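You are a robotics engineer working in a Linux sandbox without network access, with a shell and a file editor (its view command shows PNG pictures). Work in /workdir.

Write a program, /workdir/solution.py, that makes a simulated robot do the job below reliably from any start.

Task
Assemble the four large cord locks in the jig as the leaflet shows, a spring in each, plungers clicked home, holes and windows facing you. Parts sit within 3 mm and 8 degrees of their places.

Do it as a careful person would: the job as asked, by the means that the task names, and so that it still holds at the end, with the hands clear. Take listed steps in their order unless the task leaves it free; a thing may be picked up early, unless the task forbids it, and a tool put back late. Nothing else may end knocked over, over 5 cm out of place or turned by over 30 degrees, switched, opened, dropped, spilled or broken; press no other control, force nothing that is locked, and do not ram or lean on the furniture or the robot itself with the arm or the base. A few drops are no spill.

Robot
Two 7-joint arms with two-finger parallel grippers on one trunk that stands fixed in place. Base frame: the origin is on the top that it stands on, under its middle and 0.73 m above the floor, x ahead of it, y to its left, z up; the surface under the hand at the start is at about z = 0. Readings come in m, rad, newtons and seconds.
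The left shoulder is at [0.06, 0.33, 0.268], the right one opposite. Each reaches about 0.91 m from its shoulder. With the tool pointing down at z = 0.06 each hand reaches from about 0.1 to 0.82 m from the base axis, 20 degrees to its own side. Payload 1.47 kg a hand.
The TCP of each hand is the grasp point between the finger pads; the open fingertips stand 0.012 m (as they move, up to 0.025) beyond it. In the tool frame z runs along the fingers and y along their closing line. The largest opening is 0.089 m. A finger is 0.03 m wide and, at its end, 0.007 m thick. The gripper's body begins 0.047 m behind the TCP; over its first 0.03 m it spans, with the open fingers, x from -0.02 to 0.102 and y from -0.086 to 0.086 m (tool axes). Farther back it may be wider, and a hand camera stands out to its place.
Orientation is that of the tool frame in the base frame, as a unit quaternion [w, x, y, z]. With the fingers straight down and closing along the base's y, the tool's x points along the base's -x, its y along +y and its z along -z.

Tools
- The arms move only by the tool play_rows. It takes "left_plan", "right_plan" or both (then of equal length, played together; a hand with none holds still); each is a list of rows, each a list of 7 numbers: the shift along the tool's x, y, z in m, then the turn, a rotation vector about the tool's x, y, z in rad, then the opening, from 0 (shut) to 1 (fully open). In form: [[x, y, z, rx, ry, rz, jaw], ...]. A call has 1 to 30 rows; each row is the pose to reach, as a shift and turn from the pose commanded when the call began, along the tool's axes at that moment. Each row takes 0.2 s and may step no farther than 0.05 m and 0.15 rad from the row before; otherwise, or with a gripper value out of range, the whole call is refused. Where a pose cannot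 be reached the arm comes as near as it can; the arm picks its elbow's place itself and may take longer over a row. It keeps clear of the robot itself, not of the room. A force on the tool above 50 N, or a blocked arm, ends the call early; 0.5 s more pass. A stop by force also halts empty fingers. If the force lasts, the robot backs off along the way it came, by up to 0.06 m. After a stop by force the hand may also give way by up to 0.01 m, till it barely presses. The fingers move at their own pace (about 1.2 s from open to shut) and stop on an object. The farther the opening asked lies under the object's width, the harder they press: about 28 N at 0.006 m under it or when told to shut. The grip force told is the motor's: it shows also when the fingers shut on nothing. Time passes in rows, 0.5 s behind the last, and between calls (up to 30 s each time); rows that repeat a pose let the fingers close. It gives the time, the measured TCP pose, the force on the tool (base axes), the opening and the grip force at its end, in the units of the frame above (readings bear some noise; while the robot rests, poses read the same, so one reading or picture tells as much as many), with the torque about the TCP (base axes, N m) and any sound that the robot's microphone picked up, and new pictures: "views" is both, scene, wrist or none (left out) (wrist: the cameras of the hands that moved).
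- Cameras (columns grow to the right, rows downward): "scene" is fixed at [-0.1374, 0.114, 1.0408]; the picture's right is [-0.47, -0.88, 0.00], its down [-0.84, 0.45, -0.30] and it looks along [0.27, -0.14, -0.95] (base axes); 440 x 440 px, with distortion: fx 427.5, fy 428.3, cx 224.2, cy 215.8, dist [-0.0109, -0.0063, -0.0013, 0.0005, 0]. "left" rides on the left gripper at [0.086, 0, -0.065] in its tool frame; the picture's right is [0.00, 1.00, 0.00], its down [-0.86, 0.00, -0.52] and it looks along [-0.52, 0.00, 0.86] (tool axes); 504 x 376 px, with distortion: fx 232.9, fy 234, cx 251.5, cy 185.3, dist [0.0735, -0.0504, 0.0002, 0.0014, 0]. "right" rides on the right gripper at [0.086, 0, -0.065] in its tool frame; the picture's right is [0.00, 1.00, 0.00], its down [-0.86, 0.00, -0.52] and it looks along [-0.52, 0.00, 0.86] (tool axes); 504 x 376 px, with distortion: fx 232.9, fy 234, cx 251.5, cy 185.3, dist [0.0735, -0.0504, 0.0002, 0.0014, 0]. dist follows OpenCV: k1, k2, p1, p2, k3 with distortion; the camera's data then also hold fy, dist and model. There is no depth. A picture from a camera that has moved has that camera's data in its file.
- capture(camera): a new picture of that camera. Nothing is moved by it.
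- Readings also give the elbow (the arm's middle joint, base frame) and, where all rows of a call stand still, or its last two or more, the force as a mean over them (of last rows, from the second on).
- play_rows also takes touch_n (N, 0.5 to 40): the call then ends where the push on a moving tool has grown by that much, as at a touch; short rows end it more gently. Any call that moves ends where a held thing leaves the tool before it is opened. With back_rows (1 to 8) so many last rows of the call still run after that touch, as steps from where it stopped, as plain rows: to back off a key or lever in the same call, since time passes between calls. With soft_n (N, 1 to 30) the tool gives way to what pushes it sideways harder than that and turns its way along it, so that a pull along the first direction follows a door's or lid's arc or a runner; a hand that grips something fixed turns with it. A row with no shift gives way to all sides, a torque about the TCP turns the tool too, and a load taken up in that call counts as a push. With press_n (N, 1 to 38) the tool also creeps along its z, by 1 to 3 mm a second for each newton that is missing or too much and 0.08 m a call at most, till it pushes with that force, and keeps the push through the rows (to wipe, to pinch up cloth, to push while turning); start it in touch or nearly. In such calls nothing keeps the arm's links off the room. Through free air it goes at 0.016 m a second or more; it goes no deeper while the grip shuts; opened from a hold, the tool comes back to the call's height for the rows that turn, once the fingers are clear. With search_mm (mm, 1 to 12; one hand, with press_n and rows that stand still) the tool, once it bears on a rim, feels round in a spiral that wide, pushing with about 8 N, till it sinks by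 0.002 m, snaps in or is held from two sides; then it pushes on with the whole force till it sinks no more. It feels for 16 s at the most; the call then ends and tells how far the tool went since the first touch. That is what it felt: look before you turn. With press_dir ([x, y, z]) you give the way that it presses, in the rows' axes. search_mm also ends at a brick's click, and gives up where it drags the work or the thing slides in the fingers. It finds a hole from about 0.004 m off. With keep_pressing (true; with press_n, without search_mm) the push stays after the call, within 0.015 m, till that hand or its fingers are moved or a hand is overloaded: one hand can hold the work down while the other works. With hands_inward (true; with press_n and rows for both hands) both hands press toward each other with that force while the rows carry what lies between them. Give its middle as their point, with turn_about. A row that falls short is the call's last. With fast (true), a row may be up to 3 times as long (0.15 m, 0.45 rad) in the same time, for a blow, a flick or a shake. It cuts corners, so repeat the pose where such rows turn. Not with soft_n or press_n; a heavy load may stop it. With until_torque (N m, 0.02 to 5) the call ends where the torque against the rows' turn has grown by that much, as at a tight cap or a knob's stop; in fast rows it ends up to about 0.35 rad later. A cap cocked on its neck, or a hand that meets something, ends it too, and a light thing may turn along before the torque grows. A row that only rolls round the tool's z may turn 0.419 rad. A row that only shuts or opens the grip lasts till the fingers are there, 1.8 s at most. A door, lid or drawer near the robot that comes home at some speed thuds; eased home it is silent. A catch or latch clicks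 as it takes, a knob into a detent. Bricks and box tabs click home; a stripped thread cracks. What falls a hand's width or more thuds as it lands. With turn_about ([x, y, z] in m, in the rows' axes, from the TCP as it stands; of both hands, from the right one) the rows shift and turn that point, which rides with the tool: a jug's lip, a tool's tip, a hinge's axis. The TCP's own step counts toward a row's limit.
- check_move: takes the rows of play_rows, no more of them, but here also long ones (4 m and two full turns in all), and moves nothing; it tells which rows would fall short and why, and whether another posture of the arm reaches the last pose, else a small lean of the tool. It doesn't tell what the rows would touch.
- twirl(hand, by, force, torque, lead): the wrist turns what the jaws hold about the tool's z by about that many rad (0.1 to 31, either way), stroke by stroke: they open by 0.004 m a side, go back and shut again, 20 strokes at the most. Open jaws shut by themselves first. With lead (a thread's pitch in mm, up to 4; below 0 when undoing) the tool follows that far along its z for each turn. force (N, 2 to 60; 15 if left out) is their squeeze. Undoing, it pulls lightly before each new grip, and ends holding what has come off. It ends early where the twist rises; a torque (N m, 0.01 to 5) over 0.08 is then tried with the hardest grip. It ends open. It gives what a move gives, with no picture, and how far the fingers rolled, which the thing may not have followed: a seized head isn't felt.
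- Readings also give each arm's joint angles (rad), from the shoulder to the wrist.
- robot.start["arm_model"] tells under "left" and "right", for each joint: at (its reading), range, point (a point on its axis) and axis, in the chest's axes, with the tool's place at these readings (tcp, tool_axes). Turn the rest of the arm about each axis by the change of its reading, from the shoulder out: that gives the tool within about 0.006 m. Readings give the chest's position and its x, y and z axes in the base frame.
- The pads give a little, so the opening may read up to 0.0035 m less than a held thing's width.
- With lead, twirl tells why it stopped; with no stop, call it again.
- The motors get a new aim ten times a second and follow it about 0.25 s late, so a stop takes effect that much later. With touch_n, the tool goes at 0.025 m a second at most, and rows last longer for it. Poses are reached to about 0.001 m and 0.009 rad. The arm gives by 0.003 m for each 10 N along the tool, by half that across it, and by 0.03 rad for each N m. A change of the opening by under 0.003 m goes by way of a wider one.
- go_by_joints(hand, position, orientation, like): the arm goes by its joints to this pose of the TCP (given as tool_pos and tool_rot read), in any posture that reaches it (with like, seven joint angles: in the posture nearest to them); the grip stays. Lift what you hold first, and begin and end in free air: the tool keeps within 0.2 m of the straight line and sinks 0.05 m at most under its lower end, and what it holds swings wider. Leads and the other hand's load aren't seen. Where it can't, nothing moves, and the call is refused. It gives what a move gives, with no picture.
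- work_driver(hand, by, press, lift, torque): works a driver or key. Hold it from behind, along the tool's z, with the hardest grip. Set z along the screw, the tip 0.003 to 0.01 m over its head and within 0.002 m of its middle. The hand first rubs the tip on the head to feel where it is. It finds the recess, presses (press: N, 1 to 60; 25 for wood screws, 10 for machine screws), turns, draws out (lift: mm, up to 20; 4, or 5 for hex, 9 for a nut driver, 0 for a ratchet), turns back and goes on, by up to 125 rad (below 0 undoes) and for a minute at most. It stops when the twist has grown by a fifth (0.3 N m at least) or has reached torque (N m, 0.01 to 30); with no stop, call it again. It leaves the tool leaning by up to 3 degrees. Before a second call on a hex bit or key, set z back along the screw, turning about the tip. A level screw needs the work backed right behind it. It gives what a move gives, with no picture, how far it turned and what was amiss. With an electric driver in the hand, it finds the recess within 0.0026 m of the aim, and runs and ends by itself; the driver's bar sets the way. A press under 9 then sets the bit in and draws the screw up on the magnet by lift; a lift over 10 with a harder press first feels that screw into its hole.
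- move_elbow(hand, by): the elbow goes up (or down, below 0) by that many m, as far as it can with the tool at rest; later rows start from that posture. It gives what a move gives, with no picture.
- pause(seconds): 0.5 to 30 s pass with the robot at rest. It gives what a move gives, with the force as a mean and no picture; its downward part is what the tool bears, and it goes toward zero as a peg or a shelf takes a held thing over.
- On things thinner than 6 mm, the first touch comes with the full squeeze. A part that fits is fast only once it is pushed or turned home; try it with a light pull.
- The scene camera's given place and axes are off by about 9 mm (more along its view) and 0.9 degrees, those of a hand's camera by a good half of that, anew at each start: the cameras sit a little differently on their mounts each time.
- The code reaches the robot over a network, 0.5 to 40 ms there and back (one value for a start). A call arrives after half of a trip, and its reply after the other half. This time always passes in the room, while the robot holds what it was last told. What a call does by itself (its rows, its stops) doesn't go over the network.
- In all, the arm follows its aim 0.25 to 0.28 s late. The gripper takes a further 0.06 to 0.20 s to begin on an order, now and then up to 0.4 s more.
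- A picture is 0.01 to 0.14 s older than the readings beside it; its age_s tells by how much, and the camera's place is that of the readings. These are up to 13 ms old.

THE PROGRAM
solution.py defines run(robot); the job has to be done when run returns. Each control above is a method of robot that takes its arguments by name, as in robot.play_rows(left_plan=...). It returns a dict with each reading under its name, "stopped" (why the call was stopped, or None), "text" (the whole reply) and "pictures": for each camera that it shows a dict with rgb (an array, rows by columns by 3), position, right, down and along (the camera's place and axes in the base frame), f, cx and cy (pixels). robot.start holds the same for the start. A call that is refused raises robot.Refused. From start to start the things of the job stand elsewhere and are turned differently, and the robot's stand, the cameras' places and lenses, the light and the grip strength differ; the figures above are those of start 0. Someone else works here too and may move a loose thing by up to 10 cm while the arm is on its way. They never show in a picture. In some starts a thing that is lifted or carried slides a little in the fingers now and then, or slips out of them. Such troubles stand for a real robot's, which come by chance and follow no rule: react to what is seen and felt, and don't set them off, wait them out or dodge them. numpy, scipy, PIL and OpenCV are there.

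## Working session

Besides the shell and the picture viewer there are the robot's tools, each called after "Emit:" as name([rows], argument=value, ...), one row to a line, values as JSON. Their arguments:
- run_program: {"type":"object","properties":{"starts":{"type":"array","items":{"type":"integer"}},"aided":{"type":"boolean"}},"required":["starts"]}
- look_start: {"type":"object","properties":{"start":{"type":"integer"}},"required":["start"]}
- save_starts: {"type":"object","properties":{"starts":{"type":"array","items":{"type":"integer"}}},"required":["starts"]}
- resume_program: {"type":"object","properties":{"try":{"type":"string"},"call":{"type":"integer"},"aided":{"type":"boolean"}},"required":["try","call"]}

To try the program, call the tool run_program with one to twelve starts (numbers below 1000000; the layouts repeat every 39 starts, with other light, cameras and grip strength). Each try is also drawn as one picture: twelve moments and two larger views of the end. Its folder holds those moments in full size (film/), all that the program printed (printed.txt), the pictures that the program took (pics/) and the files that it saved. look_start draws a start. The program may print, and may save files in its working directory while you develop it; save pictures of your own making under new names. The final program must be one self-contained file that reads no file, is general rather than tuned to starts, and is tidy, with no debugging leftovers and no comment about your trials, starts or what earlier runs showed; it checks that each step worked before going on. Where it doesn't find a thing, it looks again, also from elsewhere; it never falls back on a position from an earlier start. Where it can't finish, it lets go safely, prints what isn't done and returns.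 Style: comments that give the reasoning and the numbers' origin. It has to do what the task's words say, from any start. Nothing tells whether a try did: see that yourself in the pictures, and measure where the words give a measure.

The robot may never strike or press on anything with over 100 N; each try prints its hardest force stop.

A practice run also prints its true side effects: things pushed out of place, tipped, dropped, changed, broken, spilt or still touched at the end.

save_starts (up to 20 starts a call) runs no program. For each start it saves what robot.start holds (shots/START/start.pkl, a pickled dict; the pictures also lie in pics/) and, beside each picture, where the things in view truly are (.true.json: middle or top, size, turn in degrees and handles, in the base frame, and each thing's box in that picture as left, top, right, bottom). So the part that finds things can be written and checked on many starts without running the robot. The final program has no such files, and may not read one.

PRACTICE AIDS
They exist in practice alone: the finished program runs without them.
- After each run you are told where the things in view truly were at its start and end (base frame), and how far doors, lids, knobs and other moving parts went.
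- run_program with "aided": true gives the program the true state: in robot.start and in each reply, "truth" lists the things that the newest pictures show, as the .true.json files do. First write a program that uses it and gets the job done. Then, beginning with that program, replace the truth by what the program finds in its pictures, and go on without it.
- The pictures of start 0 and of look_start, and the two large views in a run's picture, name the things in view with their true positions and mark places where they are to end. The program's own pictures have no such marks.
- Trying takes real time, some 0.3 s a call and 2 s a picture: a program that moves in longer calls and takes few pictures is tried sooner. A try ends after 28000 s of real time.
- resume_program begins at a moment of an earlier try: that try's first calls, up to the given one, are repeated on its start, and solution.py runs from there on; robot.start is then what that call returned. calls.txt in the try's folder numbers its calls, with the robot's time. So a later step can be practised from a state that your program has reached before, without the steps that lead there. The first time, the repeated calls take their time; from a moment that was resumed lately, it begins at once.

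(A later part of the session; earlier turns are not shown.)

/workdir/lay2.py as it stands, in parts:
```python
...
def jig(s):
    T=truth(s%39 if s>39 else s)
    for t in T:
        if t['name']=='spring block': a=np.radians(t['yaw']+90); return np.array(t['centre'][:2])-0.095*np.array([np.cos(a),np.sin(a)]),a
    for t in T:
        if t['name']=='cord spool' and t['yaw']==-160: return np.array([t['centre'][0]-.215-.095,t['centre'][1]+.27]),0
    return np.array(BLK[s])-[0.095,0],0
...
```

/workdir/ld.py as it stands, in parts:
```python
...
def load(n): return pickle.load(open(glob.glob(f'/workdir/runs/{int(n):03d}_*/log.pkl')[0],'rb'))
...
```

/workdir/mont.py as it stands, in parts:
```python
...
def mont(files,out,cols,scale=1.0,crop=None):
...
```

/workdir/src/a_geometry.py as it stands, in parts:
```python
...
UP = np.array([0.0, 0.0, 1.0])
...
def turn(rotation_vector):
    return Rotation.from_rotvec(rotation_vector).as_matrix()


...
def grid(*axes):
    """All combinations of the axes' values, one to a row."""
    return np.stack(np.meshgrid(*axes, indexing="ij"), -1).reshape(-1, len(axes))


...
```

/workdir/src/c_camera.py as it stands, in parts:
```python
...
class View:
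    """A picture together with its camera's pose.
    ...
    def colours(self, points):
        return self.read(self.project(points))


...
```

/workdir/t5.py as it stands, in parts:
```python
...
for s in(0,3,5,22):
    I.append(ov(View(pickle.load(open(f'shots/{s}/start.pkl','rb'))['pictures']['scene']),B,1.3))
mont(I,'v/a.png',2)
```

```bash
cd /workdir && cat src/f_arm.py src/g_job.py
```

```text
# ---------------------------------------------------------------- moving an arm

class Setback(Exception):
    """A step did not work out; it may be tried again."""


CLEAR_HEIGHT = 0.056  # 10 mm above a finished lock, the tallest thing in the work area
ROW_SHIFT, ROW_TURN = 0.045, 0.14  # just under the limits for one row
CARRY_SHIFT = 0.025                # slower with a part, so that one that slips out does not roll far


class Arm:
    """One arm. Rows are relative to the pose last commanded, so that pose is kept here."""

    def __init__(self, robot, side):
        self.robot, self.side, self.base = robot, side, ARM_BASES[side]
        model = robot.start["arm_model"][side]
        self.roll_sense = -np.sign(np.dot(model["axis"][6], model["tool_axes"][2]))
        self.mount = None          # the camera's mounting error, once it has been measured
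        self.bias = np.zeros(3)    # from the told TCP to the one that the camera's place implies
        self.held = None
        self.note(robot.start)
        self.jaw = min(self.opening, MAX_OPENING)
        self.take_measured_pose()

    def note(self, reply):
        self.reply = reply
        told = np.array(reply[f"{self.side}_tool_pos"])
        if self.side in reply["pictures"]:
            self.bias = View(reply["pictures"][self.side]).tool_place - told
        self.place = told + self.bias
        self.axes = Rotation.from_quat(np.roll(reply[f"{self.side}_tool_rot"], -1)).as_matrix()
        self.opening = reply[f"{self.side}_opening"]

    def take_measured_pose(self):
        """After a stop the robot commands the pose that it has come to."""
        self.pose = pose_of(self.place, self.axes)
        middle = bearing(self.place - self.base) + np.pi + self.roll_sense * self.reply[f"{self.side}_joint angles"][6]
        self.pose[3] = middle + wrap(self.pose[3] - middle)
        self.aim_axes, self.trim = self.axes, np.zeros(3)

    def unwrapped(self, poses):
        """The wrist cannot turn the camera past the side of the arm's own base: count yaw from there."""
        azimuth = bearing(poses[..., :3] - self.base)
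        poses = poses.copy()
        poses[..., 3] = azimuth + (poses[..., 3] - azimuth) % (2 * np.pi)
        return poses

    def may_reach(self, poses):
        """A quick guess at reach; check_move has the last word."""
        wrist = poses[:, :3] - 0.25 * tool_axes(poses)[..., 2] - self.base
        stretch = np.linalg.norm(wrist - 0.268 * UP, axis=1)
        facing = np.abs(wrap(poses[:, 3] - bearing(poses[:, :3] - self.base)))
        return (level_distance(wrist, np.zeros(3)) > 0.15) & (stretch < 0.71) & (facing > 22 * DEG)

    def effort(self, poses):
        """Roughly the number of rows that it takes to get to these poses."""
        change = self.unwrapped(poses) - self.pose
        return np.maximum(np.linalg.norm(change[:, :3], axis=1) / ROW_SHIFT,
                          np.linalg.norm(change[:, 3:], axis=1) / ROW_TURN)

    # Paths are arrays of poses, one to a row.

    def leg(self, start, end, swing=False):
        """A straight leg, or one that swings round the base. It ends gently: a hard stop overshoots by 3 mm."""
        ends = np.array([start, end])
        length = np.linalg.norm(end[:3] - start[:3])
        if swing:
            radius, azimuth = level_distance(ends, self.base), bearing(ends[:, :3] - self.base)
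            ends[:, 0], ends[:, 1] = radius, azimuth
            length = np.linalg.norm((ends[1, :3] - ends[0, :3]) * [1, radius.max(), 1])
        rows = max(length / (CARRY_SHIFT if self.held else ROW_SHIFT), np.linalg.norm(end[3:] - start[3:]) / ROW_TURN)
        if rows < 1e-4:
            return np.zeros((0, 5))
        steps = np.r_[0.4, np.ones(int(np.ceil(max(rows - 1.4, 0)))), 0.55, 0.28, 0.12, 0.05]
        path = ends[0] + (np.cumsum(steps) / steps.sum())[:, None] * (ends[1] - ends[0])
        if swing:
            path[:, :2] = (self.base + path[:, :1] * heading(path[:, 1]))[:, :2]
        return path

    def route(self, goal, bench, opening):
        """A path to `goal` that is clear of obstacles, or None: up, across (by way of a detour), down."""
        goal = self.unwrapped(goal)
        height = CLEAR_HEIGHT + (self.held.hang if self.held else 0)
        start, end = raised(np.array([self.pose, goal]), opening, height)
        if self.effort(goal[None])[0] < 1:
            start, end = self.pose, goal
        margin = min(8 * MM, bench.clearance(np.array([start, end]), opening).min() - 1 * MM)

        azimuths = bearing(np.array([start, end])[:, :3] - self.base)
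        options = grid([0.2, 0.28, 0.36, 0.44], np.linspace(azimuths.min() - 0.4, azimuths.max() + 0.4, 7),
                       [max(start[2], end[2]), 0.33], np.linspace(start[3], end[3], 3), [0.0])
        vias = np.c_[(self.base + options[:, :1] * heading(options[:, 1]))[:, :2], options[:, 2:]]
        vias = vias[np.abs(vias[:, 3] - options[:, 1] - np.pi) < np.pi - 20 * DEG]
        detour = np.linalg.norm(vias[:, :3] - start[:3], axis=1) + np.linalg.norm(vias[:, :3] - end[:3], axis=1)
        for stops in itertools.chain([[start, end]], ([start, via, end] for via in vias[np.argsort(detour)])):
            across = np.concatenate([self.leg(a, b, swing=True) for a, b in zip(stops, stops[1:])] + [[end]])
            between = np.concatenate([across, (across[1:] + across[:-1]) / 2])
            if bench.clearance(between, opening).min() >= margin:
                return np.concatenate([self.leg(self.pose, start), across, self.leg(end, goal)])
        return None

    def plan(self, path):
        shifts = (path[:, :3] - self.pose[:3]) @ self.aim_axes
        turns = turn_vector(self.aim_axes.T @ tool_axes(path))
        for i in range(1, len(turns)):  # past half a turn, keep counting the same way round
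            if np.linalg.norm(turns[i] - turns[i - 1]) > np.pi:
                turns[i] -= 2 * np.pi * unit(turns[i])
        return {f"{self.side}_plan": np.c_[shifts, turns, np.full(len(path), self.jaw / MAX_OPENING)].tolist()}

    def can_follow(self, path):
        sparse = path[np.unique(np.linspace(0, len(path) - 1, 30).round().astype(int))]
        return "every row is in reach" in self.robot.check_move(**self.plan(sparse))

    def follow(self, path, look=False, **options):
        """Play the path, with a picture at its end if asked; False if it was stopped or fell short."""
        pieces = np.array_split(path, -(-len(path) // 30))
        for piece in pieces:
            views = "wrist" if look and piece is pieces[-1] else "none"
            self.note(self.robot.play_rows(**self.plan(piece), views=views, **options))
            self.pose, self.aim_axes = piece[-1].copy(), tool_axes(piece[-1])
            astray = (np.linalg.norm(self.place - self.pose[:3]) > 8 * MM
                      or np.linalg.norm(turn_vector(self.axes.T @ self.aim_axes)) > 3 * DEG)
            if self.reply["stopped"] or astray:
                self.take_measured_pose()
                return False
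        return True

    def straight(self, goal, **options):
        """A short straight move. With touch_n the robot goes slowly by itself, so it needs no easing."""
        goal = shifted(goal, self.trim)
        goal[3] = self.pose[3] + wrap(goal[3] - self.pose[3])
        if "touch_n" in options:
            rows = max(np.linalg.norm(goal[:3] - self.pose[:3]) / 0.005, np.linalg.norm(goal[3:] - self.pose[3:]) / ROW_TURN)
            return self.follow(np.linspace(self.pose, goal, int(rows) + 2)[1:], **options)
        return self.follow(np.array([*self.leg(self.pose, goal), goal]), **options)

    def learn_trim(self):
        """A move ends about 0.5 mm off at random; what goes beyond that stays, and can be aimed off."""
        error = self.pose[:3] - self.trim - self.place
        self.trim = self.trim + error * np.maximum(0.3, 1 - 0.7 * MM / (np.abs(error) + 1e-9))

    def set_jaw(self, opening, look=False):
        self.jaw = min(opening, MAX_OPENING)
        self.follow(self.pose[None], look)

    def view(self):
        """The picture that came with the last move, or else a new one."""
        if self.side not in self.reply["pictures"]:
            self.follow(self.pose[None], look=True)
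        return View(self.reply["pictures"][self.side], self.mount, self.opening)


# ---------------------------------------------------------------- the job

@dataclass
class Held:
    """A part in the fingers, in the tool frame."""
    part: Part
    centre: np.ndarray
    axis: np.ndarray
    yaw: float | None  # of its hole, from the hand's yaw

    @property
    def hang(self):
        kind = self.part.kind
        return kind.grip_height - kind.grip_depth

    @property
    def upright_pitch(self):
        return np.arctan2(-self.axis[0], -self.axis[2])


LOOK_HEIGHT = 0.031    # the fingertips pass over the jig and over any loose part
GRASP_ROOM = 8 * MM    # opening beyond a part's width: several times the error of aim
GENTLE_TOUCH = 3.5     # N; the force reading's noise is about 0.7 N


class Job:
    def __init__(self, robot):
        self.robot = robot
        self.arms = [Arm(robot, side) for side in ARM_BASES]
        self.main = self.bench = None
        self.cells = self.unseen = None
        self.outlooks, self.search_rounds = {}, 0

    # ---- getting about

    def travel(self, arm, goals, opening=None, below=None):
        """Go to the first of the goals that is in reach (with its pose `below`) and look; tell which, or None."""
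        for other in self.arms:
            if other is not arm:
                self.park(other)
        return self.move(arm, goals, opening, below, look=True)

    def move(self, arm, goals, opening=None, below=None, look=False):
        opening = arm.jaw if opening is None else opening
        refused = np.zeros((0, 5))
        for i, goal in enumerate(arm.unwrapped(goals)):
            if (np.abs(refused - goal) < [0.025, 0.025, 0.025, 25 * DEG, 5 * DEG]).all(1).any():
                continue
            path = arm.route(goal, self.bench, max(opening, arm.opening))
            if path is not None:
                beyond = [] if below is None else [np.r_[below[i, :3], goal[3:]]]
                if arm.can_follow(np.array([*path, *beyond, goal])):
                    arm.jaw, arm.trim = opening, np.zeros(3)
                    if not arm.follow(np.array([*path, goal]), look):
                        raise Setback(f"the {arm.side} arm was stopped on its way")
                    arm.learn_trim()
                    return i
            refused = np.vstack([refused, goal])
            if len(refused) >= 10:
                break
        return None

    def park(self, arm):
        """High up and well to its own side, where it is out of the other arm's way."""
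        outward = np.sign(arm.base[1])
        if outward * arm.place[1] > 0.5 and arm.place[2] > 0.24:
            return
        options = grid(outward * np.array([60, 45, 75]) * DEG, np.arange(12) * 30 * DEG)
        places = arm.base + 0.32 * heading(options[:, 0]) + 0.33 * UP
        goals = np.c_[places, options[:, 1], np.zeros(len(options))]
        goals = goals[arm.may_reach(goals)]
        self.move(arm, goals[np.argsort(arm.effort(goals))])

    def usable(self, arm, poses, opening, room, ignoring=()):
        usable = arm.may_reach(poses)
        if usable.any():
            usable[usable] = self.bench.clearance(poses[usable], opening, ignoring) >= room
        return usable

    # ---- the jig

    def locate_jig(self):
        found = find_jig(View(self.robot.start["pictures"]["scene"]))
        self.bench = Bench(*found)
        self.arms.sort(key=lambda arm: level_distance(arm.base, self.bench.centre))
        self.main = arm = self.arms[0]
        views = []
        for yaw, opening in ((90, MAX_OPENING), (0, 0.045), (180, 0.02), (270, MAX_OPENING)):
            yaws = self.bench.yaw + (yaw + np.array([0, 20, -20, 40, -40])) * DEG
            goals = poses_holding(self.bench.centre, np.array([0.02, 0, 0.11]), yaws, 0.0)
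            if self.travel(arm, goals[self.usable(arm, goals, opening, 10 * MM)], opening) is not None:
                views.append(arm.view())
        arm.mount = calibrate(views)
        self.bench.place_jig(*fit_jig(views, self.bench))
        self.lay_out_search()
        for view in views:
            self.update_map(view)

    # ---- finding parts

    def lay_out_search(self):
        """Cells of bench to look at, and for each arm the poses that would show them."""
        bench, half = self.bench, JIG_SIZE[:2] / 2 + 5 * MM
        local = np.concatenate([grid(np.arange(-0.32, 0.26, 0.02), np.arange(-0.46, 0.47, 0.02), [0.005]),
                                grid([-half[0], half[0]], np.linspace(-half[1], half[1], 12), [0.005])])
        local = local[bench.is_open_bench(bench.from_jig(local))]
        self.cells = bench.from_jig(local)
        # Parts lie within an arm's length of the jig; the strip beyond is for strays.
        self.unseen = np.where((np.abs(local[:, :2]) < [0.24, 0.37]).all(1), 1.0, 0.1 * self.search_rounds)
        # Each new round looks from lower down, and from other places.
        height, phase = (0.14, 0.11, 0.09)[min(self.search_rounds, 2)], 0.37 * self.search_rounds % 1
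        self.search_rounds += 1
        for arm in self.arms:
            options = np.concatenate([grid([radius], np.arange(-2.2 + phase * 0.07 / radius, 2.2, 0.07 / radius),
                                           (np.arange(8) + phase) * 45 * DEG)
                                      for radius in np.arange(0.17, 0.7, 0.075)])
            places = arm.base + options[:, :1] * heading(options[:, 1]) + height * UP
            poses = np.c_[places, options[:, 1] + options[:, 2], np.zeros(len(options))]
            poses = poses[(np.abs(bench.to_jig(places)[:, :2]) < [0.3, 0.42]).all(1)]
            poses = poses[self.usable(arm, poses, MAX_OPENING, 15 * MM)]
            self.outlooks[arm] = poses, np.array([self.cells_shown(pose) for pose in poses]).reshape(-1, len(self.cells))

    def cells_shown(self, pose):
        """With the fingers down and open, the camera shows the bench well in this rectangle."""
        camera = camera_places(pose[None])[0]
        ahead, left = ((self.cells - camera) @ turn(pose[3] * UP))[:, :2].T / camera[2]
        shown = (ahead > -0.05) & (ahead < 0.75) & (np.abs(left) < 0.8)
        shown[shown] = ~self.bench.hides(camera, self.cells[shown])
        return shown

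    def look_somewhere_new(self):
        for arm in self.arms:
            poses, shown = self.outlooks[arm]
            gain = shown @ self.unseen
            # The other arm is only called out for what the main one cannot show.
            order = np.argsort(-gain / (1 + arm.effort(poses) / 60))
            order = order[gain[order] > 1.9]
            chosen = self.travel(arm, poses[order], MAX_OPENING) if len(order) else None
            if chosen is not None:
                self.unseen[shown[order[chosen]]] = 0
                self.update_map(self.look(arm))
                return True
        return False

    def look(self, arm):
        view = arm.view()
        if arm.mount is None:
            arm.mount = calibrate([view])
            view.set_mount(arm.mount)
        return view

    def update_map(self, view):
        for part in spot_parts(view, self.bench):
            if all(level_distance(part.centre, known.centre) > 15 * MM for known in self.bench.parts):
                self.bench.add(part)

    def lost(self, part):
        """It is not where it was thought to be: the bench round there is the first place to look."""
        self.bench.forget(part)
        distance = level_distance(self.cells, part.centre)
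        self.unseen = np.maximum(self.unseen, np.where(distance < 0.13, 10.0, np.where(distance < 0.25, 1.0, 0.0)))

    def find(self, kind, colour):
        while True:
            matches = [part for part in self.bench.parts if (part.kind, part.colour) == (kind, colour)]
            if matches:
                return min(matches, key=lambda part: level_distance(part.centre, self.bench.centre))
            if not self.look_somewhere_new():
                if self.search_rounds >= 2:
                    raise Setback(f"no {colour or 'steel'} {kind.name} is to be seen")
                self.lay_out_search()

    def inspect(self, part, prefer):
        """Look at a part from close by, if possible along the yaw `prefer`, modulo 180 degrees."""
        # Elevation, distance and pitch; the low ones show a hole best, the others fit in tight places.
        stances = np.array([[30, 85, 38], [36, 115, 25], [62, 115, 0], [50, 135, 0], [32, 140, 25], [38, 175, 0]])
        options = grid(np.arange(len(stances)), (prefer or 0) + np.arange(24) * 15 * DEG)
        (elevation, distance, pitch), yaw = (stances[options[:, 0].astype(int)] * [DEG, MM, DEG]).T, options[:, 1]
        cameras = part.centre + distance[:, None] * (np.sin(elevation)[:, None] * UP - np.cos(elevation)[:, None] * heading(yaw))
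        opening = 2 * part.kind.radius + 0.03
        poses = raised(poses_holding(cameras, MOUNT_PLACE, yaw, pitch), opening, LOOK_HEIGHT)
        cost = 400 * distance + (0 if prefer is None else np.abs(wrap(yaw - prefer, np.pi)) / DEG)
        for arm in self.arms:
            good = self.usable(arm, poses, opening, 6 * MM) & self.in_sight(poses, opening, part)
            goals = poses[good][np.argsort((cost + arm.effort(poses))[good])]
            if len(goals) and self.travel(arm, goals, opening) is not None:
                return self.measure(arm, part)
        self.bench.forget(part)
        raise Setback(f"no hand can get a look at the {part}")

    def in_sight(self, poses, opening, part):
        foot = at_height(part.centre, 3 * MM)
        return would_see(poses, opening, part.centre) & ~self.bench.hides(camera_places(poses), foot)

    def measure(self, arm, part):
        view = self.look(arm)
        found = measure_part(part, view, self.bench)
        if not found:
            self.lost(part)
        self.update_map(view)
        if not found:
            raise Setback(f"the {part} is not where it was")
        return view

    # ---- picking up and setting down

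    def grasps(self, arm, part, for_jig):
        """Poses in which the arm could grip the part, the best first."""
        kind, width = part.kind, 2 * part.kind.radius
        options = grid((part.yaw or 0) + np.arange(36) * 10 * DEG,
                       np.array([0] if for_jig else [0, 15, 25, 33, -20, -35]) * DEG,
                       np.array([0, 3, -3, 6, -6, 9, -9, 12, -12]) * MM)
        yaw, pitch, offset = options.T
        askew = np.zeros(len(yaw)) if part.yaw is None else np.abs(wrap(yaw - part.yaw, np.pi))
        local = np.c_[offset, 0 * offset, np.full(len(yaw), fingertip(width) - kind.grip_depth)]
        poses = poses_holding(part.spot(kind.grip_height), local, yaw, pitch)
        # For the jig, a window has to show between the fingers; pads on a shell's holes would twist it.
        good = arm.may_reach(poses) & (askew <= (21 if for_jig and kind is PLUNGER else 61 if kind is SHELL else 90) * DEG)
        if not good.any():
            return poses[good]
        room = np.zeros(len(poses))
        room[good] = self.bench.clearance(poses[good], width + GRASP_ROOM, [part])
        good &= room >= (2.5 if for_jig else 0.7) * MM
        cost = (arm.effort(poses) / 10 + np.abs(offset) / (2 * MM) + np.abs(pitch) / (8 * DEG) + askew / (10 * DEG)
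                + 3 * np.maximum(4 - room / MM, 0) + 2 * ~self.in_sight(raised(poses, width, LOOK_HEIGHT), width, part))
        return poses[good][np.argsort(cost[good])]

    def pick(self, arm, part, grasps):
        """Grip the part and lift it. False if none of the grasps is in reach."""
        width = 2 * part.kind.radius
        opening = width + GRASP_ROOM
        if not len(grasps):
            return False
        hovers = raised(grasps, opening, LOOK_HEIGHT)
        tight = self.bench.clearance(hovers, opening) < 5 * MM
        hovers[tight] = raised(grasps[tight], opening, CLEAR_HEIGHT)
        chosen = self.travel(arm, hovers, opening, below=grasps)
        if chosen is None:
            return False
        before = part.centre
        if self.in_sight(hovers[[chosen]], opening, part)[0]:
            self.measure(arm, part)
        if np.linalg.norm(part.centre - before) > 4 * MM:
            raise Setback(f"the {part} has moved")
        self.close_on(arm, part, shifted(grasps[chosen], part.centre - before))
        self.bench.forget(part)
        return True

    def close_on(self, arm, part, grasp):
        width = 2 * part.kind.radius
        if not arm.straight(grasp, touch_n=GENTLE_TOUCH) and arm.place[2] > grasp[2] + 2 * MM:
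            self.lift(arm)
            raise Setback(f"the fingers met something beside the {part}")
        arm.set_jaw(part.kind.squeeze_to)
        centre = (part.centre - arm.place) @ arm.axes * [1, 0, 1]  # the fingers centre it between them
        arm.held = Held(part, centre, part.axis @ arm.axes, None if part.yaw is None else wrap(part.yaw - arm.pose[3], np.pi))

    def lift(self, arm):
        arm.straight(raised(arm.pose, arm.opening, CLEAR_HEIGHT + (arm.held.hang if arm.held else 0)))

    def let_go(self, arm):
        """Open a little; the part is then where the hand had it."""
        held, arm.held = arm.held, None
        part = held.part
        part.centre, part.axis = arm.place + arm.axes @ held.centre, arm.axes @ held.axis
        part.yaw = None if held.yaw is None else arm.pose[3] + held.yaw
        arm.set_jaw(2 * part.kind.radius + GRASP_ROOM)
        return part

    def set_down(self, arm):
        """Stand the held part on a free spot where the main hand can take it from any side."""
        bench, held = self.bench, arm.held
        spots = bench.from_jig(grid(np.arange(-0.18, 0.08, 0.02), np.arange(-0.3, 0.31, 0.02), [0.0]))
        reach = level_distance(spots, self.main.base)
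        free = bench.is_open_bench(spots, 0.04) & (reach > 0.22) & (reach < 0.58) & (level_distance(spots, np.zeros(3)) > 0.18)
        free &= level_distance(spots, self.arms[1].base) > 0.26
        for part in bench.parts:
            free &= level_distance(spots, part.centre) > 0.05
        spots = spots[free][np.argsort(level_distance(spots[free], arm.place))][:40]
        options = grid(np.arange(len(spots)), arm.pose[3] + np.arange(12) * 30 * DEG)
        centres = spots[options[:, 0].astype(int)] + (bench.centre[2] + held.part.kind.height / 2) * UP * [0, 0, 1]
        poses = poses_holding(centres, held.centre, options[:, 1], held.upright_pitch)
        poses = poses[self.usable(arm, poses, arm.opening + GRASP_ROOM, 0.5 * MM)]
        poses = poses[np.argsort(arm.effort(poses) + level_distance(poses, arm.place) / 0.02)]
        chosen = self.travel(arm, raised(poses, arm.opening, CLEAR_HEIGHT + held.hang), below=poses)
        if chosen is None:
            raise Setback("there is no free spot in reach")
        arm.straight(poses[chosen], touch_n=GENTLE_TOUCH)
        bench.add(self.let_go(arm))
        self.lift(arm)

    def fetch(self, kind, colour):
        """End with such a part upright in the main hand. An awkward one is first moved into the open."""
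        part = self.find(kind, colour)
        for _ in range(4):
            self.inspect(part, part.yaw)
            if kind is PLUNGER:
                self.inspect(part, part.yaw)
            if self.pick(self.main, part, self.grasps(self.main, part, for_jig=True)):
                return
            for arm in self.arms:
                if self.pick(arm, part, self.grasps(arm, part, for_jig=False)):
                    self.set_down(arm)
                    break
            else:
                break
        raise Setback(f"the {part} cannot be gripped where it is")

    # ---- work in the jig

    def bring_over(self, target, foot_height):
        """Hold the part just over `target`, its hole along the jig's front-to-back line. Returns that pose."""
        arm, held = self.main, self.main.held

        def poses():
            yaws = self.bench.yaw - (held.yaw or 0) + np.array([np.pi, 0])
            return poses_holding(at_height(target, foot_height + held.part.kind.height / 2), held.centre, yaws, 0.0)

        options = np.flatnonzero(self.usable(arm, poses(), arm.opening, 1 * MM))
        chosen = self.travel(arm, poses()[options])
        if chosen is None:
            raise Setback("the nest is out of reach")
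        if not measure_held(held, self.look(arm)):
            raise Setback(f"the {held.part} is no longer in the fingers")
        pose = poses()[options[chosen]]
        return pose

    def look_at_nest(self, nest):
        arm = self.main
        arm.straight(raised(arm.pose, arm.jaw, CLEAR_HEIGHT), look=True)
        return self.look(arm)

    def seat_shell(self, nest):
        arm, top = self.main, nest.centre[2] + JIG_SIZE[2]
        self.fetch(SHELL, nest.colour)
        over = self.bring_over(nest.centre, top + 6 * MM)
        arm.straight(raised(shifted(over, -0.03 * UP), arm.opening, top + 0.7 * MM), touch_n=GENTLE_TOUCH)
        shell = self.let_go(arm)
        shell.centre = nest.centre + (FOOT_IN_JIG[SHELL] + SHELL.height / 2) * UP
        nest.parts[SHELL] = shell
        measure_part(shell, self.look_at_nest(nest), self.bench)

    def drop_spring(self, nest):
        arm, rim = self.main, nest.centre[2] + SHELL_TOP
        self.fetch(SPRING, None)
        over = self.bring_over(nest.parts[SHELL].centre, rim + 5 * MM)
        arm.straight(raised(shifted(over, -0.03 * UP), arm.opening, rim + 0.7 * MM), touch_n=GENTLE_TOUCH)
        nest.parts[SPRING] = self.let_go(arm)
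        yaws = arm.pose[3] + np.array([0, 30, -30, 60, -60, 180]) * DEG
        goals = raised(poses_holding(at_height(nest.centre, rim + 0.085), MOUNT_PLACE, yaws, 0.0), arm.opening, CLEAR_HEIGHT)
        self.travel(arm, goals[self.usable(arm, goals, arm.opening, 8 * MM)])
        self.look(arm)

    def click_plunger(self, nest):
        arm, rim = self.main, nest.centre[2] + SHELL_TOP
        self.fetch(PLUNGER, nest.colour)
        gap = 4 * MM
        over = self.bring_over(nest.parts[SHELL].centre, rim + gap)
        travel = gap + SHELL_TOP - FOOT_IN_JIG[PLUNGER]
        arm.straight(shifted(over, -(gap + 5 * MM) * UP), touch_n=GENTLE_TOUCH)
        arm.straight(shifted(over, -(travel + 4 * MM) * UP), touch_n=9)
        nest.parts[PLUNGER] = plunger = self.let_go(arm)
        arm.jaw = 2 * SHELL.radius + GRASP_ROOM
        measure_part(plunger, self.look_at_nest(nest), self.bench)

    def assemble(self):
        self.locate_jig()
        setbacks = 0
        for kind, step in ((SHELL, self.seat_shell), (SPRING, self.drop_spring), (PLUNGER, self.click_plunger)):
            for nest in self.bench.nests:
                while kind not in nest.parts:
                    try:
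                        step(nest)
                    except Setback as setback:
                        print("setback:", setback)
                        setbacks += 1
                        if setbacks > 5:
                            return
                        for arm in self.arms:
                            if arm.held:
                                self.lost(self.let_go(arm))
        self.park(self.main)


def run(robot):
    Job(robot).assemble()
```

```bash
cd /workdir && cat dev/log.py dev/stub.py ld.py mont.py tr.py lay2.py; cat t4.py; cat t3.py; ls runs; ls shots/0 shots/0/pics
```

```text
# ================= development shim: logging =================
import pickle, sys, time, traceback
np.set_printoptions(suppress=True, precision=4, linewidth=200)
_view_init = View.__init__
def _vi(self, picture, *a, **k):
    _view_init(self, picture, *a, **k); self.picture = picture
View.__init__ = _vi
LOG = []; LIMIT = globals().get('LIMIT', 1100)
def _stack():
    f = sys._getframe(2); names = []; loc = {}
    while f is not None and f.f_code.co_name != 'run':
        n = f.f_code.co_name
        if n not in ('follow', 'call', '<genexpr>', '<listcomp>', 'assemble'): names.append(n)
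        for k in ('part', 'nest', 'arm'):
            if k in f.f_locals and k not in loc: loc[k] = f.f_locals[k]
        f = f.f_back
    return names[::-1], loc
def lock_truth(reply):
    return [t for t in reply.get('truth', []) if 'lock ' in t['name'] and 'leaflet' not in t['name']]
class Spy:
    def __init__(s, robot):
        s.r = robot; s.start = robot.start; s.Refused = robot.Refused; s.n = 0; s.t0 = time.time(); s.job = None
        for c, p in s.start['pictures'].items(): p['truth'] = s.start.get('truth', [])
    def __getattr__(s, name):
        def call(**kw):
            if time.time() - s.t0 > LIMIT: raise SystemExit
            t = time.time(); rep = getattr(s.r, name)(**kw); s.n += 1
            names, loc = _stack(); side = 'left' if 'left_plan' in kw else 'right'
            head = f"{s.n} [{t-s.t0:.0f}+{time.time()-t:.1f}] {'/'.join(names)}"
            if name == 'check_move':
                if 'every row is in reach' not in rep: print(head, side, 'REFUSED', [v[:150] for k, v in rep.items() if 'short' in k])
                return rep
            extra = {k: (v[:90] if isinstance(v, str) else v) for k, v in rep.items() if v and (k in ('stopped', 'heard') or 'short' in k)}
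            if name == 'play_rows':
                R = Rotation.from_quat(np.roll(rep[side + '_tool_rot'], -1)).as_matrix(); p = pose_of(rep[side + '_tool_pos'], R)
                print(head, f"t{rep['t']:.0f}", side[0], len(kw[side + '_plan']), (p[:3] * 1000).round(1), (wrap(p[3:]) / DEG).round(1), 'o', rep[side + '_opening'], 'F', rep[side + '_wrist_force'], extra or '')
            else: print(head, name, extra or '')
            for c, p in rep.get('pictures', {}).items():
                p['truth'] = rep.get('truth', [])
                arm = next((a for a in s.job.arms if a.side == c), None); b = s.job.bench
                part = loc.get('part') or (arm and arm.held and arm.held.part)
                LOG.append(dict(n=s.n, tag='/'.join(names), cam=c, pic=p, opening=rep.get(c + '_opening', 0), mount=arm and arm.mount, jig=b and (b.centre, b.yaw),
                                part=part and (part.kind.name, part.colour, part.centre.copy(), part.yaw, part.axis.copy()), nest=loc.get('nest') and loc['nest'].number,
                                held=arm and arm.held and (arm.held.centre.copy(), arm.held.yaw, arm.held.axis.copy())))
                if arm and rep.get('truth'):
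                    v = View(p); near = [t for t in lock_truth(rep) if np.linalg.norm(np.subtract(t['centre'], v.tool_place)[:2]) < 0.02 or (part and level_distance(t['centre'], part.centre) < 0.02 and not arm.held)]
                    print('     #%d' % (len(LOG) - 1), '; '.join(f"{t['name'].split()[-1]} {t['centre']} y{t['yaw']:.0f} t{t['tilt']}" + (f" tool{(v.to_tool(np.array(t['centre']))*1000).round(1)}" if arm.held else '') for t in near), f'held{(arm.held.centre*1000).round(1)}' if arm.held else '')
            return rep
        return call
_Job_init = Job.__init__
def _ji(self, robot, *a):
    robot.job = self; _Job_init(self, robot, *a)
Job.__init__ = _ji
_run = run
def run(robot):
    try: _run(Spy(robot))
    except SystemExit: print('WATCHDOG')
    except Exception: traceback.print_exc(file=sys.stdout); raise
    finally: pickle.dump(LOG, open('log.pkl', 'wb'))


# ================= development shim: perception from the truth =================
KINDS = {'shell': SHELL, 'spring': SPRING, 'plunger': PLUNGER}
def _truth(view): return [t for t in view.picture['truth'] if 'lock ' in t['name'] and 'leaflet' not in t['name']]
def find_jig(view):
    for t in view.picture['truth']:
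        if t['name'] == 'spring block':
            yaw = (t['yaw'] + 90) * DEG
            return at_height(t['centre'], 0) - 0.095 * heading(yaw), yaw
    raise Setback('no block')
def calibrate(views): return np.zeros(6)
def fit_jig(views, bench): return bench.centre, bench.yaw
def _colour(view, t):
    if 'spring' in t['name']: return None
    c = np.array(t['centre']); r = t['size'][0] / 2; px = view.project(c); R = r * 233 / np.linalg.norm(c - view.place)
    g = grid(np.linspace(-1, 1, 21), np.linspace(-1, 1, 21)); w = view.read(px + g[np.hypot(*g.T) < 0.75] * R)
    return 'beige' if np.percentile(w[:, 1], 60) > 0.55 * np.median(view.rgb[:200, :, 1]) and np.median(w[:, 0] / (w[:, 2] + 5)) > 1.15 else 'black'
def spot_parts(view, bench):
    out = []
    for t in _truth(view):
        c = np.array(t['centre'])
        if c[2] < 0.016 and view.in_frame(view.project(c), 25) and np.linalg.norm(c - view.place) < 0.31 and view.project(c)[1] < 205 and not bench.hides(view.place, c[None])[0]:
            out.append(Part(KINDS[t['name'].split()[-1]], _colour(view, t), c)); print('     spot', out[-1], c)
    return out
def measure_part(part, view, bench):
    T = [t for t in _truth(view) if part.kind.name in t['name'] and level_distance(t['centre'], part.centre) < 0.012]
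    if not T: return False
    t = T[0]
    if part.colour != _colour(view, t): print('     COLOUR', part.colour, '->', _colour(view, t))
    if part.colour != _colour(view, t) and t['centre'][2] < 0.016 and part.yaw is None: return False
    part.centre = np.array(t['centre']); part.yaw = None if part.kind is SPRING else (t['yaw'] + 90) * DEG
    if t['tilt'] > 20: print('     LYING', t)
    return True
def measure_held(held, view):
    T = [t for t in _truth(view) if held.part.kind.name in t['name'] and np.linalg.norm(view.to_tool(np.array(t['centre'])) - held.centre) < 0.015]
    if not T: return view.opening > held.part.kind.squeeze_to + 0.001
    c = view.to_tool(np.array(T[0]['centre'])) * [1, 0, 1]
    if np.abs(c - held.centre).max() > 0.0015: held.centre = c
    if held.yaw is not None:
        yaw = wrap((T[0]['yaw'] + 90) * DEG - pose_of(view.tool_place, view.tool_axes)[3], np.pi); print('     yaw in hand', round(held.yaw / DEG, 1), '->', round(yaw / DEG, 1)); held.yaw = yaw
    return True
import glob,pickle,sys
exec(''.join(open(f).read() for f in sorted(glob.glob('/workdir/src/*.py'))))
from mont import mont
np.set_printoptions(suppress=True,precision=4,linewidth=200)
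def load(n): return pickle.load(open(glob.glob(f'/workdir/runs/{int(n):03d}_*/log.pkl')[0],'rb'))
def locks(pic): return [t for t in pic['truth'] if 'lock ' in t['name'] and 'leaflet' not in t['name']]
import sys,cv2,numpy as np
def mont(files,out,cols,scale=1.0,crop=None):
    ims=[]
    for f in files:
        im=cv2.imread(f) if isinstance(f,str) else f
        if crop: im=im[crop[1]:crop[3],crop[0]:crop[2]]
        im=cv2.resize(im,None,fx=scale,fy=scale,interpolation=cv2.INTER_CUBIC)
        if isinstance(f,str): cv2.putText(im,f[-26:],(3,12),0,0.4,(0,255,255),1)
        ims.append(im)
    h=max(i.shape[0] for i in ims); w=max(i.shape[1] for i in ims)
    rows=(len(ims)+cols-1)//cols
    M=np.zeros((rows*h,cols*w,3),np.uint8)
    for k,i in enumerate(ims): M[k//cols*h:k//cols*h+i.shape[0],k%cols*w:k%cols*w+i.shape[1]]=i
    cv2.imwrite(out,M)
if __name__=='__main__':
    mont(sys.argv[4:],sys.argv[1],int(sys.argv[2]),float(sys.argv[3]))
import json,sys
def truth(s):
    T={}
    for c in ('scene','right','left'):
        for t in json.load(open(f'shots/{s}/pics/000_{c}.true.json'))['things']:
            T[(t['name'],tuple(t['centre']))]=t
    return list(T.values())
if __name__=='__main__':
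  for s in sys.argv[1:]:
    print('==',s)
    for t in sorted(truth(s),key=lambda t:t['name']):
        if 'carton' in t['name']: continue
        print('  ',t['name'],t['centre'],t['size'],t['yaw'],t['tilt'],{k:v for k,v in t.items() if k not in('name','centre','size','yaw','tilt','foot_top_z','box')} or '')
from tr import truth
import pickle,numpy as np
BLK={11:(0.36,0.07),32:(0.41,0.12),33:(0.41,0.12)}
def jig(s):
    T=truth(s%39 if s>39 else s)
    for t in T:
        if t['name']=='spring block': a=np.radians(t['yaw']+90); return np.array(t['centre'][:2])-0.095*np.array([np.cos(a),np.sin(a)]),a
    for t in T:
        if t['name']=='cord spool' and t['yaw']==-160: return np.array([t['centre'][0]-.215-.095,t['centre'][1]+.27]),0
    return np.array(BLK[s])-[0.095,0],0
if __name__=='__main__':
  A=[]
  for s in range(39):
    c,a=jig(s); R=np.array([[np.cos(a),np.sin(a)],[-np.sin(a),np.cos(a)]]); out=[]
    for t in truth(s):
        if 'lock ' in t['name'] and 'leaflet' not in t['name']:
            p=np.array(t['centre'][:2]); q=R@(p-c); A.append((t['name'][-5:],*q))
            dl,dr,dp=[np.linalg.norm(p-b) for b in([.06,.33],[.06,-.33],[0,0])]
            dj=np.hypot(max(abs(q[0])-.028,0),max(abs(q[1])-.108,0))-t['size'][0]/2
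            if min(dl,dr)<0.2 or dp<0.13 or min(dl,dr)>0.65: out.append(f"{t['name'][-5:]}{p} L{dl:.3f} R{dr:.3f} P{dp:.2f}")
            if dj<0.006: out.append(f"{t['name'][-5:]} jiggap {dj*1000:.0f}")
    print(s,c.round(3),'; '.join(out))
  for n in('shell','unger','pring'):
    Q=np.array([a[1:] for a in A if a[0]==n]); print(n,len(Q),Q.min(0),Q.max(0))
exec(open('src/a_geometry.py').read()); exec(open('src/b_camera.py').read())
import pickle
from mont import mont
from scipy.optimize import least_squares
np.set_printoptions(suppress=True,precision=4,linewidth=200)
L=sum([pickle.load(open(f'runs/{r}_start0/log.pkl','rb')) for r in('004','006','007')],[])
cal=np.load('cal0.npy')
Vs=[View(r['pictures'][c],cal,opening=r[c+'_opening']) for t,c,r in L if c=='right']
Vs=[v for v in Vs if 0.012<v.opening<0.089]; print([v.opening for v in Vs])
def tip(o): return 0.012+0.055*(np.sqrt(1-(o/.11-.1625)**2)-.7643)
def segs(g):
    a,p1,zt,c,p2,d,b,y0,zp=g
    return [((a,2.7,zt),(a,p1-0.8,zt)),((a,p1,zt-1.5),(a,p1,zt-10)),((c,p2,-d-1.5),(c,p2,-d-13)),((-b,y0,-35),(-b,y0,-5)),((-11,y0,zp),(11,y0,zp)),((c,p1+2.5,-d),(c,p2-0.7,-d))][::1]
def pts(v,g):
    P=[];T=[];K=[]
    for side in(1,-1):
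        for k,(A,B) in enumerate(segs(g)):
            if k==5 and v.opening>0.03: continue
            if k==2 and v.opening>0.05: continue
            A=np.array(A,float);B=np.array(B,float);n=[4,8,12,16,10,3][k]
            for t in np.linspace(0,1,n):
                P.append(((A+t*(B-A))*MM+[0,v.opening/2,tip(v.opening)])*[1,side,1]); T.append(unit(B-A)*[1,side,1]*side*(-1 if k==4 and 0 else 1)); K.append(k)
    return np.array(P),np.array(T),np.array(K)
g=np.array([16,7,0,8,12,16,15,0,-1.]); x=np.r_[g,0,0]
def draw():
  I=[]
  for v in [Vs[i] for i in(20,17,24,25)]:
    P,T,K=pts(v,x[:9]); px=v.project(v.from_tool(P+[0,x[10]*MM,0])); im=cv2.resize((255*(v.rgb[195:340,170:330,::-1]/255)**.5).astype('uint8'),None,fx=5.5,fy=5.5,interpolation=cv2.INTER_CUBIC)
    for p in (px-[170,195]+.5)*5.5-.5: cv2.circle(im,tuple(np.round(p).astype(int).tolist()),1,(0,0,255),-1)
    I.append(im)
  mont(I,'v/a.png',2)
for w in(4,3,2,2):
    obs=[]
    for v in Vs:
        P,T,K=pts(v,x[:9]); P=P+[0,x[10]*MM,0]; px=v.project(v.from_tool(P)); t=unit(v.project(v.from_tool(P+T*1e-4))-px); n=t[:,::-1]*[1,-1]
        s=np.arange(-w-1,w+1.01,0.25); Y=v.read(px[:,None]+s[None,:,None]*n[:,None]).mean(-1)
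        if w==4 and v is Vs[24]: print([(k,(Y[K==k,-1]-Y[K==k,0]).mean().round()) for k in range(6)])
        sg=np.sign((Y[:,-1]-Y[:,0])); Y=Y*sg[:,None]
        gr=Y[:,4:]-Y[:,:-4]; gg=np.maximum(gr-0.4*gr.max(1,keepdims=True),0); off=(gg*s[2:-2]).sum(1)/(gg.sum(1)+1e-9); ok=gr.max(1)>20
        obs.append((v,ok,px+off[:,None]*n,n*sg[:,None]))
    def res(x):
        o=[(((v.project(v.from_tool(pts(v,x[:9])[0]+[0,x[10]*MM,0]))-q)*n).sum(1)+x[9])[ok] for v,ok,q,n in obs]
        return np.concatenate(o+[(x[:9]-g)*0.3])
    s=least_squares(res,x,loss='cauchy',f_scale=0.3,max_nfev=8); x=s.x; print(x,np.median(abs(s.fun)))
draw()
exec(open('src/a_geometry.py').read()); exec(open('src/b_camera.py').read())
import pickle
from scipy.optimize import least_squares
np.set_printoptions(suppress=True,precision=4,linewidth=200)
print(MOUNT_AXES.T)
L=sum([pickle.load(open(f'runs/{r}_start0/log.pkl','rb')) for r in('005','004','006')],[])
Vs=[View(r['pictures'][c],opening=r[c+'_opening']) for t,c,r in L if c=='right']
def box_sil(v,c,yaw,size):
    P=[];T=[];h=np.array(size)/2;R=turn(yaw*UP); cam=(v.place-c)@R
    for ax in range(3):
        a,b=[i for i in range(3) if i!=ax]
        for sa,sb in itertools.product((-1,1),(-1,1)):
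            if (sa*cam[a]>h[a])!=(sb*cam[b]>h[b]):
                for t in np.arange(-h[ax]+0.003,h[ax]-0.002,0.003):
                    p=np.zeros(3);p[ax]=t;p[a]=sa*h[a];p[b]=sb*h[b];P.append(p);T.append(np.eye(3)[ax])
    return np.array(P),np.array(T)
x=np.r_[np.load('cal0.npy'),0.36,0.07,0,0,0]
for w in(4,2.5,2):
    obs=[]
    for v in Vs:
        v.set_mount(x); c=np.array([x[6],x[7],0.006+x[10]]); P,T=box_sil(v,c,x[8],(0.03,0.136,0.012)); R=turn(x[8]*UP)
        px=v.project(P@R.T+c); t=unit(v.project((P+T*1e-4)@R.T+c)-px); n=t[:,::-1]*[1,-1]; n*=np.sign(((px-v.project(c))*n).sum(1))[:,None]
        s=np.arange(-w-1,w+1.01,0.25); col=v.read(px[:,None]+s[None,:,None]*n[:,None]); Y=col[...,1]-col[...,2]
        g=Y[:,:-4]-Y[:,4:]; k=g.argmax(1); ok=v.in_frame(px,8)&(Y[:,0]>30)&(Y[:,-1]<15)&(col[:,-1,1]>50)&(k>0)&(k<g.shape[1]-1)
        gg=np.maximum(g-0.4*g.max(1,keepdims=True),0); off=(gg*s[2:-2]).sum(1)/(gg.sum(1)+1e-9)
        if ok.sum()>30: obs.append((v,P[ok],(px+off[:,None]*n)[ok],n[ok]))
    def res(x):
        o=[]
        for v,P,q,n in obs:
            v.set_mount(x); o.append(((v.project(P@turn(x[8]*UP).T+[x[6],x[7],0.006+x[10]])-q)*n).sum(1)+x[9])
        return np.concatenate(o)
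    s=least_squares(res,x,x_scale=1e-3,loss='cauchy',f_scale=0.5); x=s.x; print(len(obs),x,np.median(abs(s.fun)))
for v,P,q,n in obs:
    v.set_mount(x); r=((v.project(P@turn(x[8]*UP).T+[x[6],x[7],0.006+x[10]])-q)*n).sum(1)+x[9]
    d=np.linalg.lstsq(n,r,rcond=None)[0]; print(Vs.index(v),np.degrees(yaw_and_pitch(v.tool_axes)).round(),np.linalg.norm(v.place-[.36,.07,0]).round(2),d.round(2),np.std(r-n@d).round(2))
np.save('cal0.npy',x[:6])
print('--- with intrinsics')
F0=Vs[0].focal.copy(); C0=Vs[0].centre.copy(); D0=Vs[0].distortion.copy()
for mode in range(5):
    def res2(y):
        for v in Vs:
            v.focal=F0*(1+y[11]*(mode>=1)); v.centre=C0+y[12:14]*1000*(mode>=2); v.distortion=D0+np.array([y[14],y[15],0,0,0])*(mode>=3)
        return res(y[:11])
    s=least_squares(res2,np.r_[x,0,0,0,0,0],x_scale=1e-3,loss='cauchy',f_scale=0.5); print(mode,s.x,s.cost)
    if mode==3: break
for v,P,q,n in obs:
    y=s.x; res2(y); r=((v.project(P@turn(y[8]*UP).T+[y[6],y[7],0.006+y[10]])-q)*n).sum(1)+y[9]
    d=np.linalg.lstsq(n,r,rcond=None)[0]; print(Vs.index(v),d.round(1),end=';')
002_start1
004_start0
005_start0
006_start0
007_start0
008_start0
009_start0
010_start47
010_start54
010_start61
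shots/0:
pics
start.pkl

shots/0/pics:
000_left.json
000_left.png
000_left.true.json
000_right.json
000_right.png
000_right.true.json
000_scene.json
000_scene.png
000_scene.true.json
```

View /workdir/start0/pics/000_scene.png

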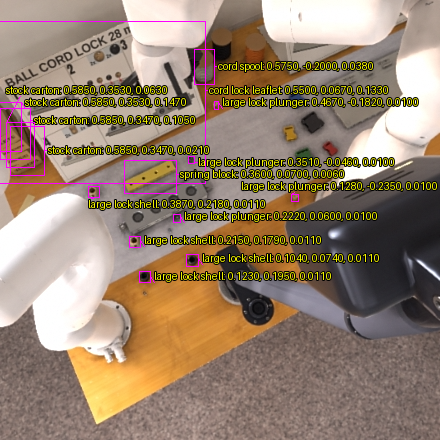

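```bash
cd /workdir && cat > s1.py <<'E'
from ld import *
import lay2
I=[]
for s in range(40):
    st=pickle.load(open(f'shots/{s}/start.pkl','rb')); v=View(st['pictures']['scene']); c,a=lay2.jig(s)
    g=grid(np.arange(0.17,-0.09,-0.002),np.arange(0.17,-0.17,-0.002),[0.018]); P=g@turn(a*UP).T+np.r_[c,0]
    im=v.colours(P).reshape(130,170,3)[...,::-1].astype('uint8').copy(); cv2.putText(im,str(s),(2,12),0,0.45,(0,0,255),1); I.append(im)
    if s<12: print(s,v.place.round(2),v.axes[:,2].round(2),v.focal,v.rgb.shape)
mont(I,'v/a.png',8,1.3)
E
python s1.py
```

```text
0 [-0.14  0.11  1.04] [ 0.27 -0.14 -0.95] [427.5 428.3] (440, 440, 3)
1 [ 0.02 -0.04  0.97] [ 0.31  0.22 -0.92] [504.9 505.8] (440, 440, 3)
2 [-0.16 -0.32  0.73] [ 0.45  0.62 -0.65] [446.5 447.3] (440, 440, 3)
3 [0.1  0.57 1.04] [ 0.3  -0.2  -0.93] [584. 585.] (440, 440, 3)
4 [0.06 0.34 1.05] [ 0.32  0.1  -0.94] [584.1 585.1] (440, 440, 3)
5 [-0.08 -0.02  0.98] [ 0.41  0.18 -0.9 ] [569.2 570.2] (440, 440, 3)
6 [0.07 0.18 1.05] [ 0.13 -0.06 -0.99] [536.7 537.6] (440, 440, 3)
7 [0.09 0.29 1.04] [ 0.27  0.14 -0.95] [588.4 589.5] (440, 440, 3)
8 [-0.06  0.06  1.06] [ 0.26  0.02 -0.96] [582.3 583.4] (440, 440, 3)
9 [0.05 0.96 0.64] [ 0.19 -0.78 -0.6 ] [459.  459.9] (440, 440, 3)
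10 [ 0.07 -0.15  0.93] [ 0.21  0.25 -0.94] [494.5 495.4] (440, 440, 3)
11 [0.04 0.13 1.06] [ 0.17 -0.06 -0.98] [556.3 557.3] (440, 440, 3)
```

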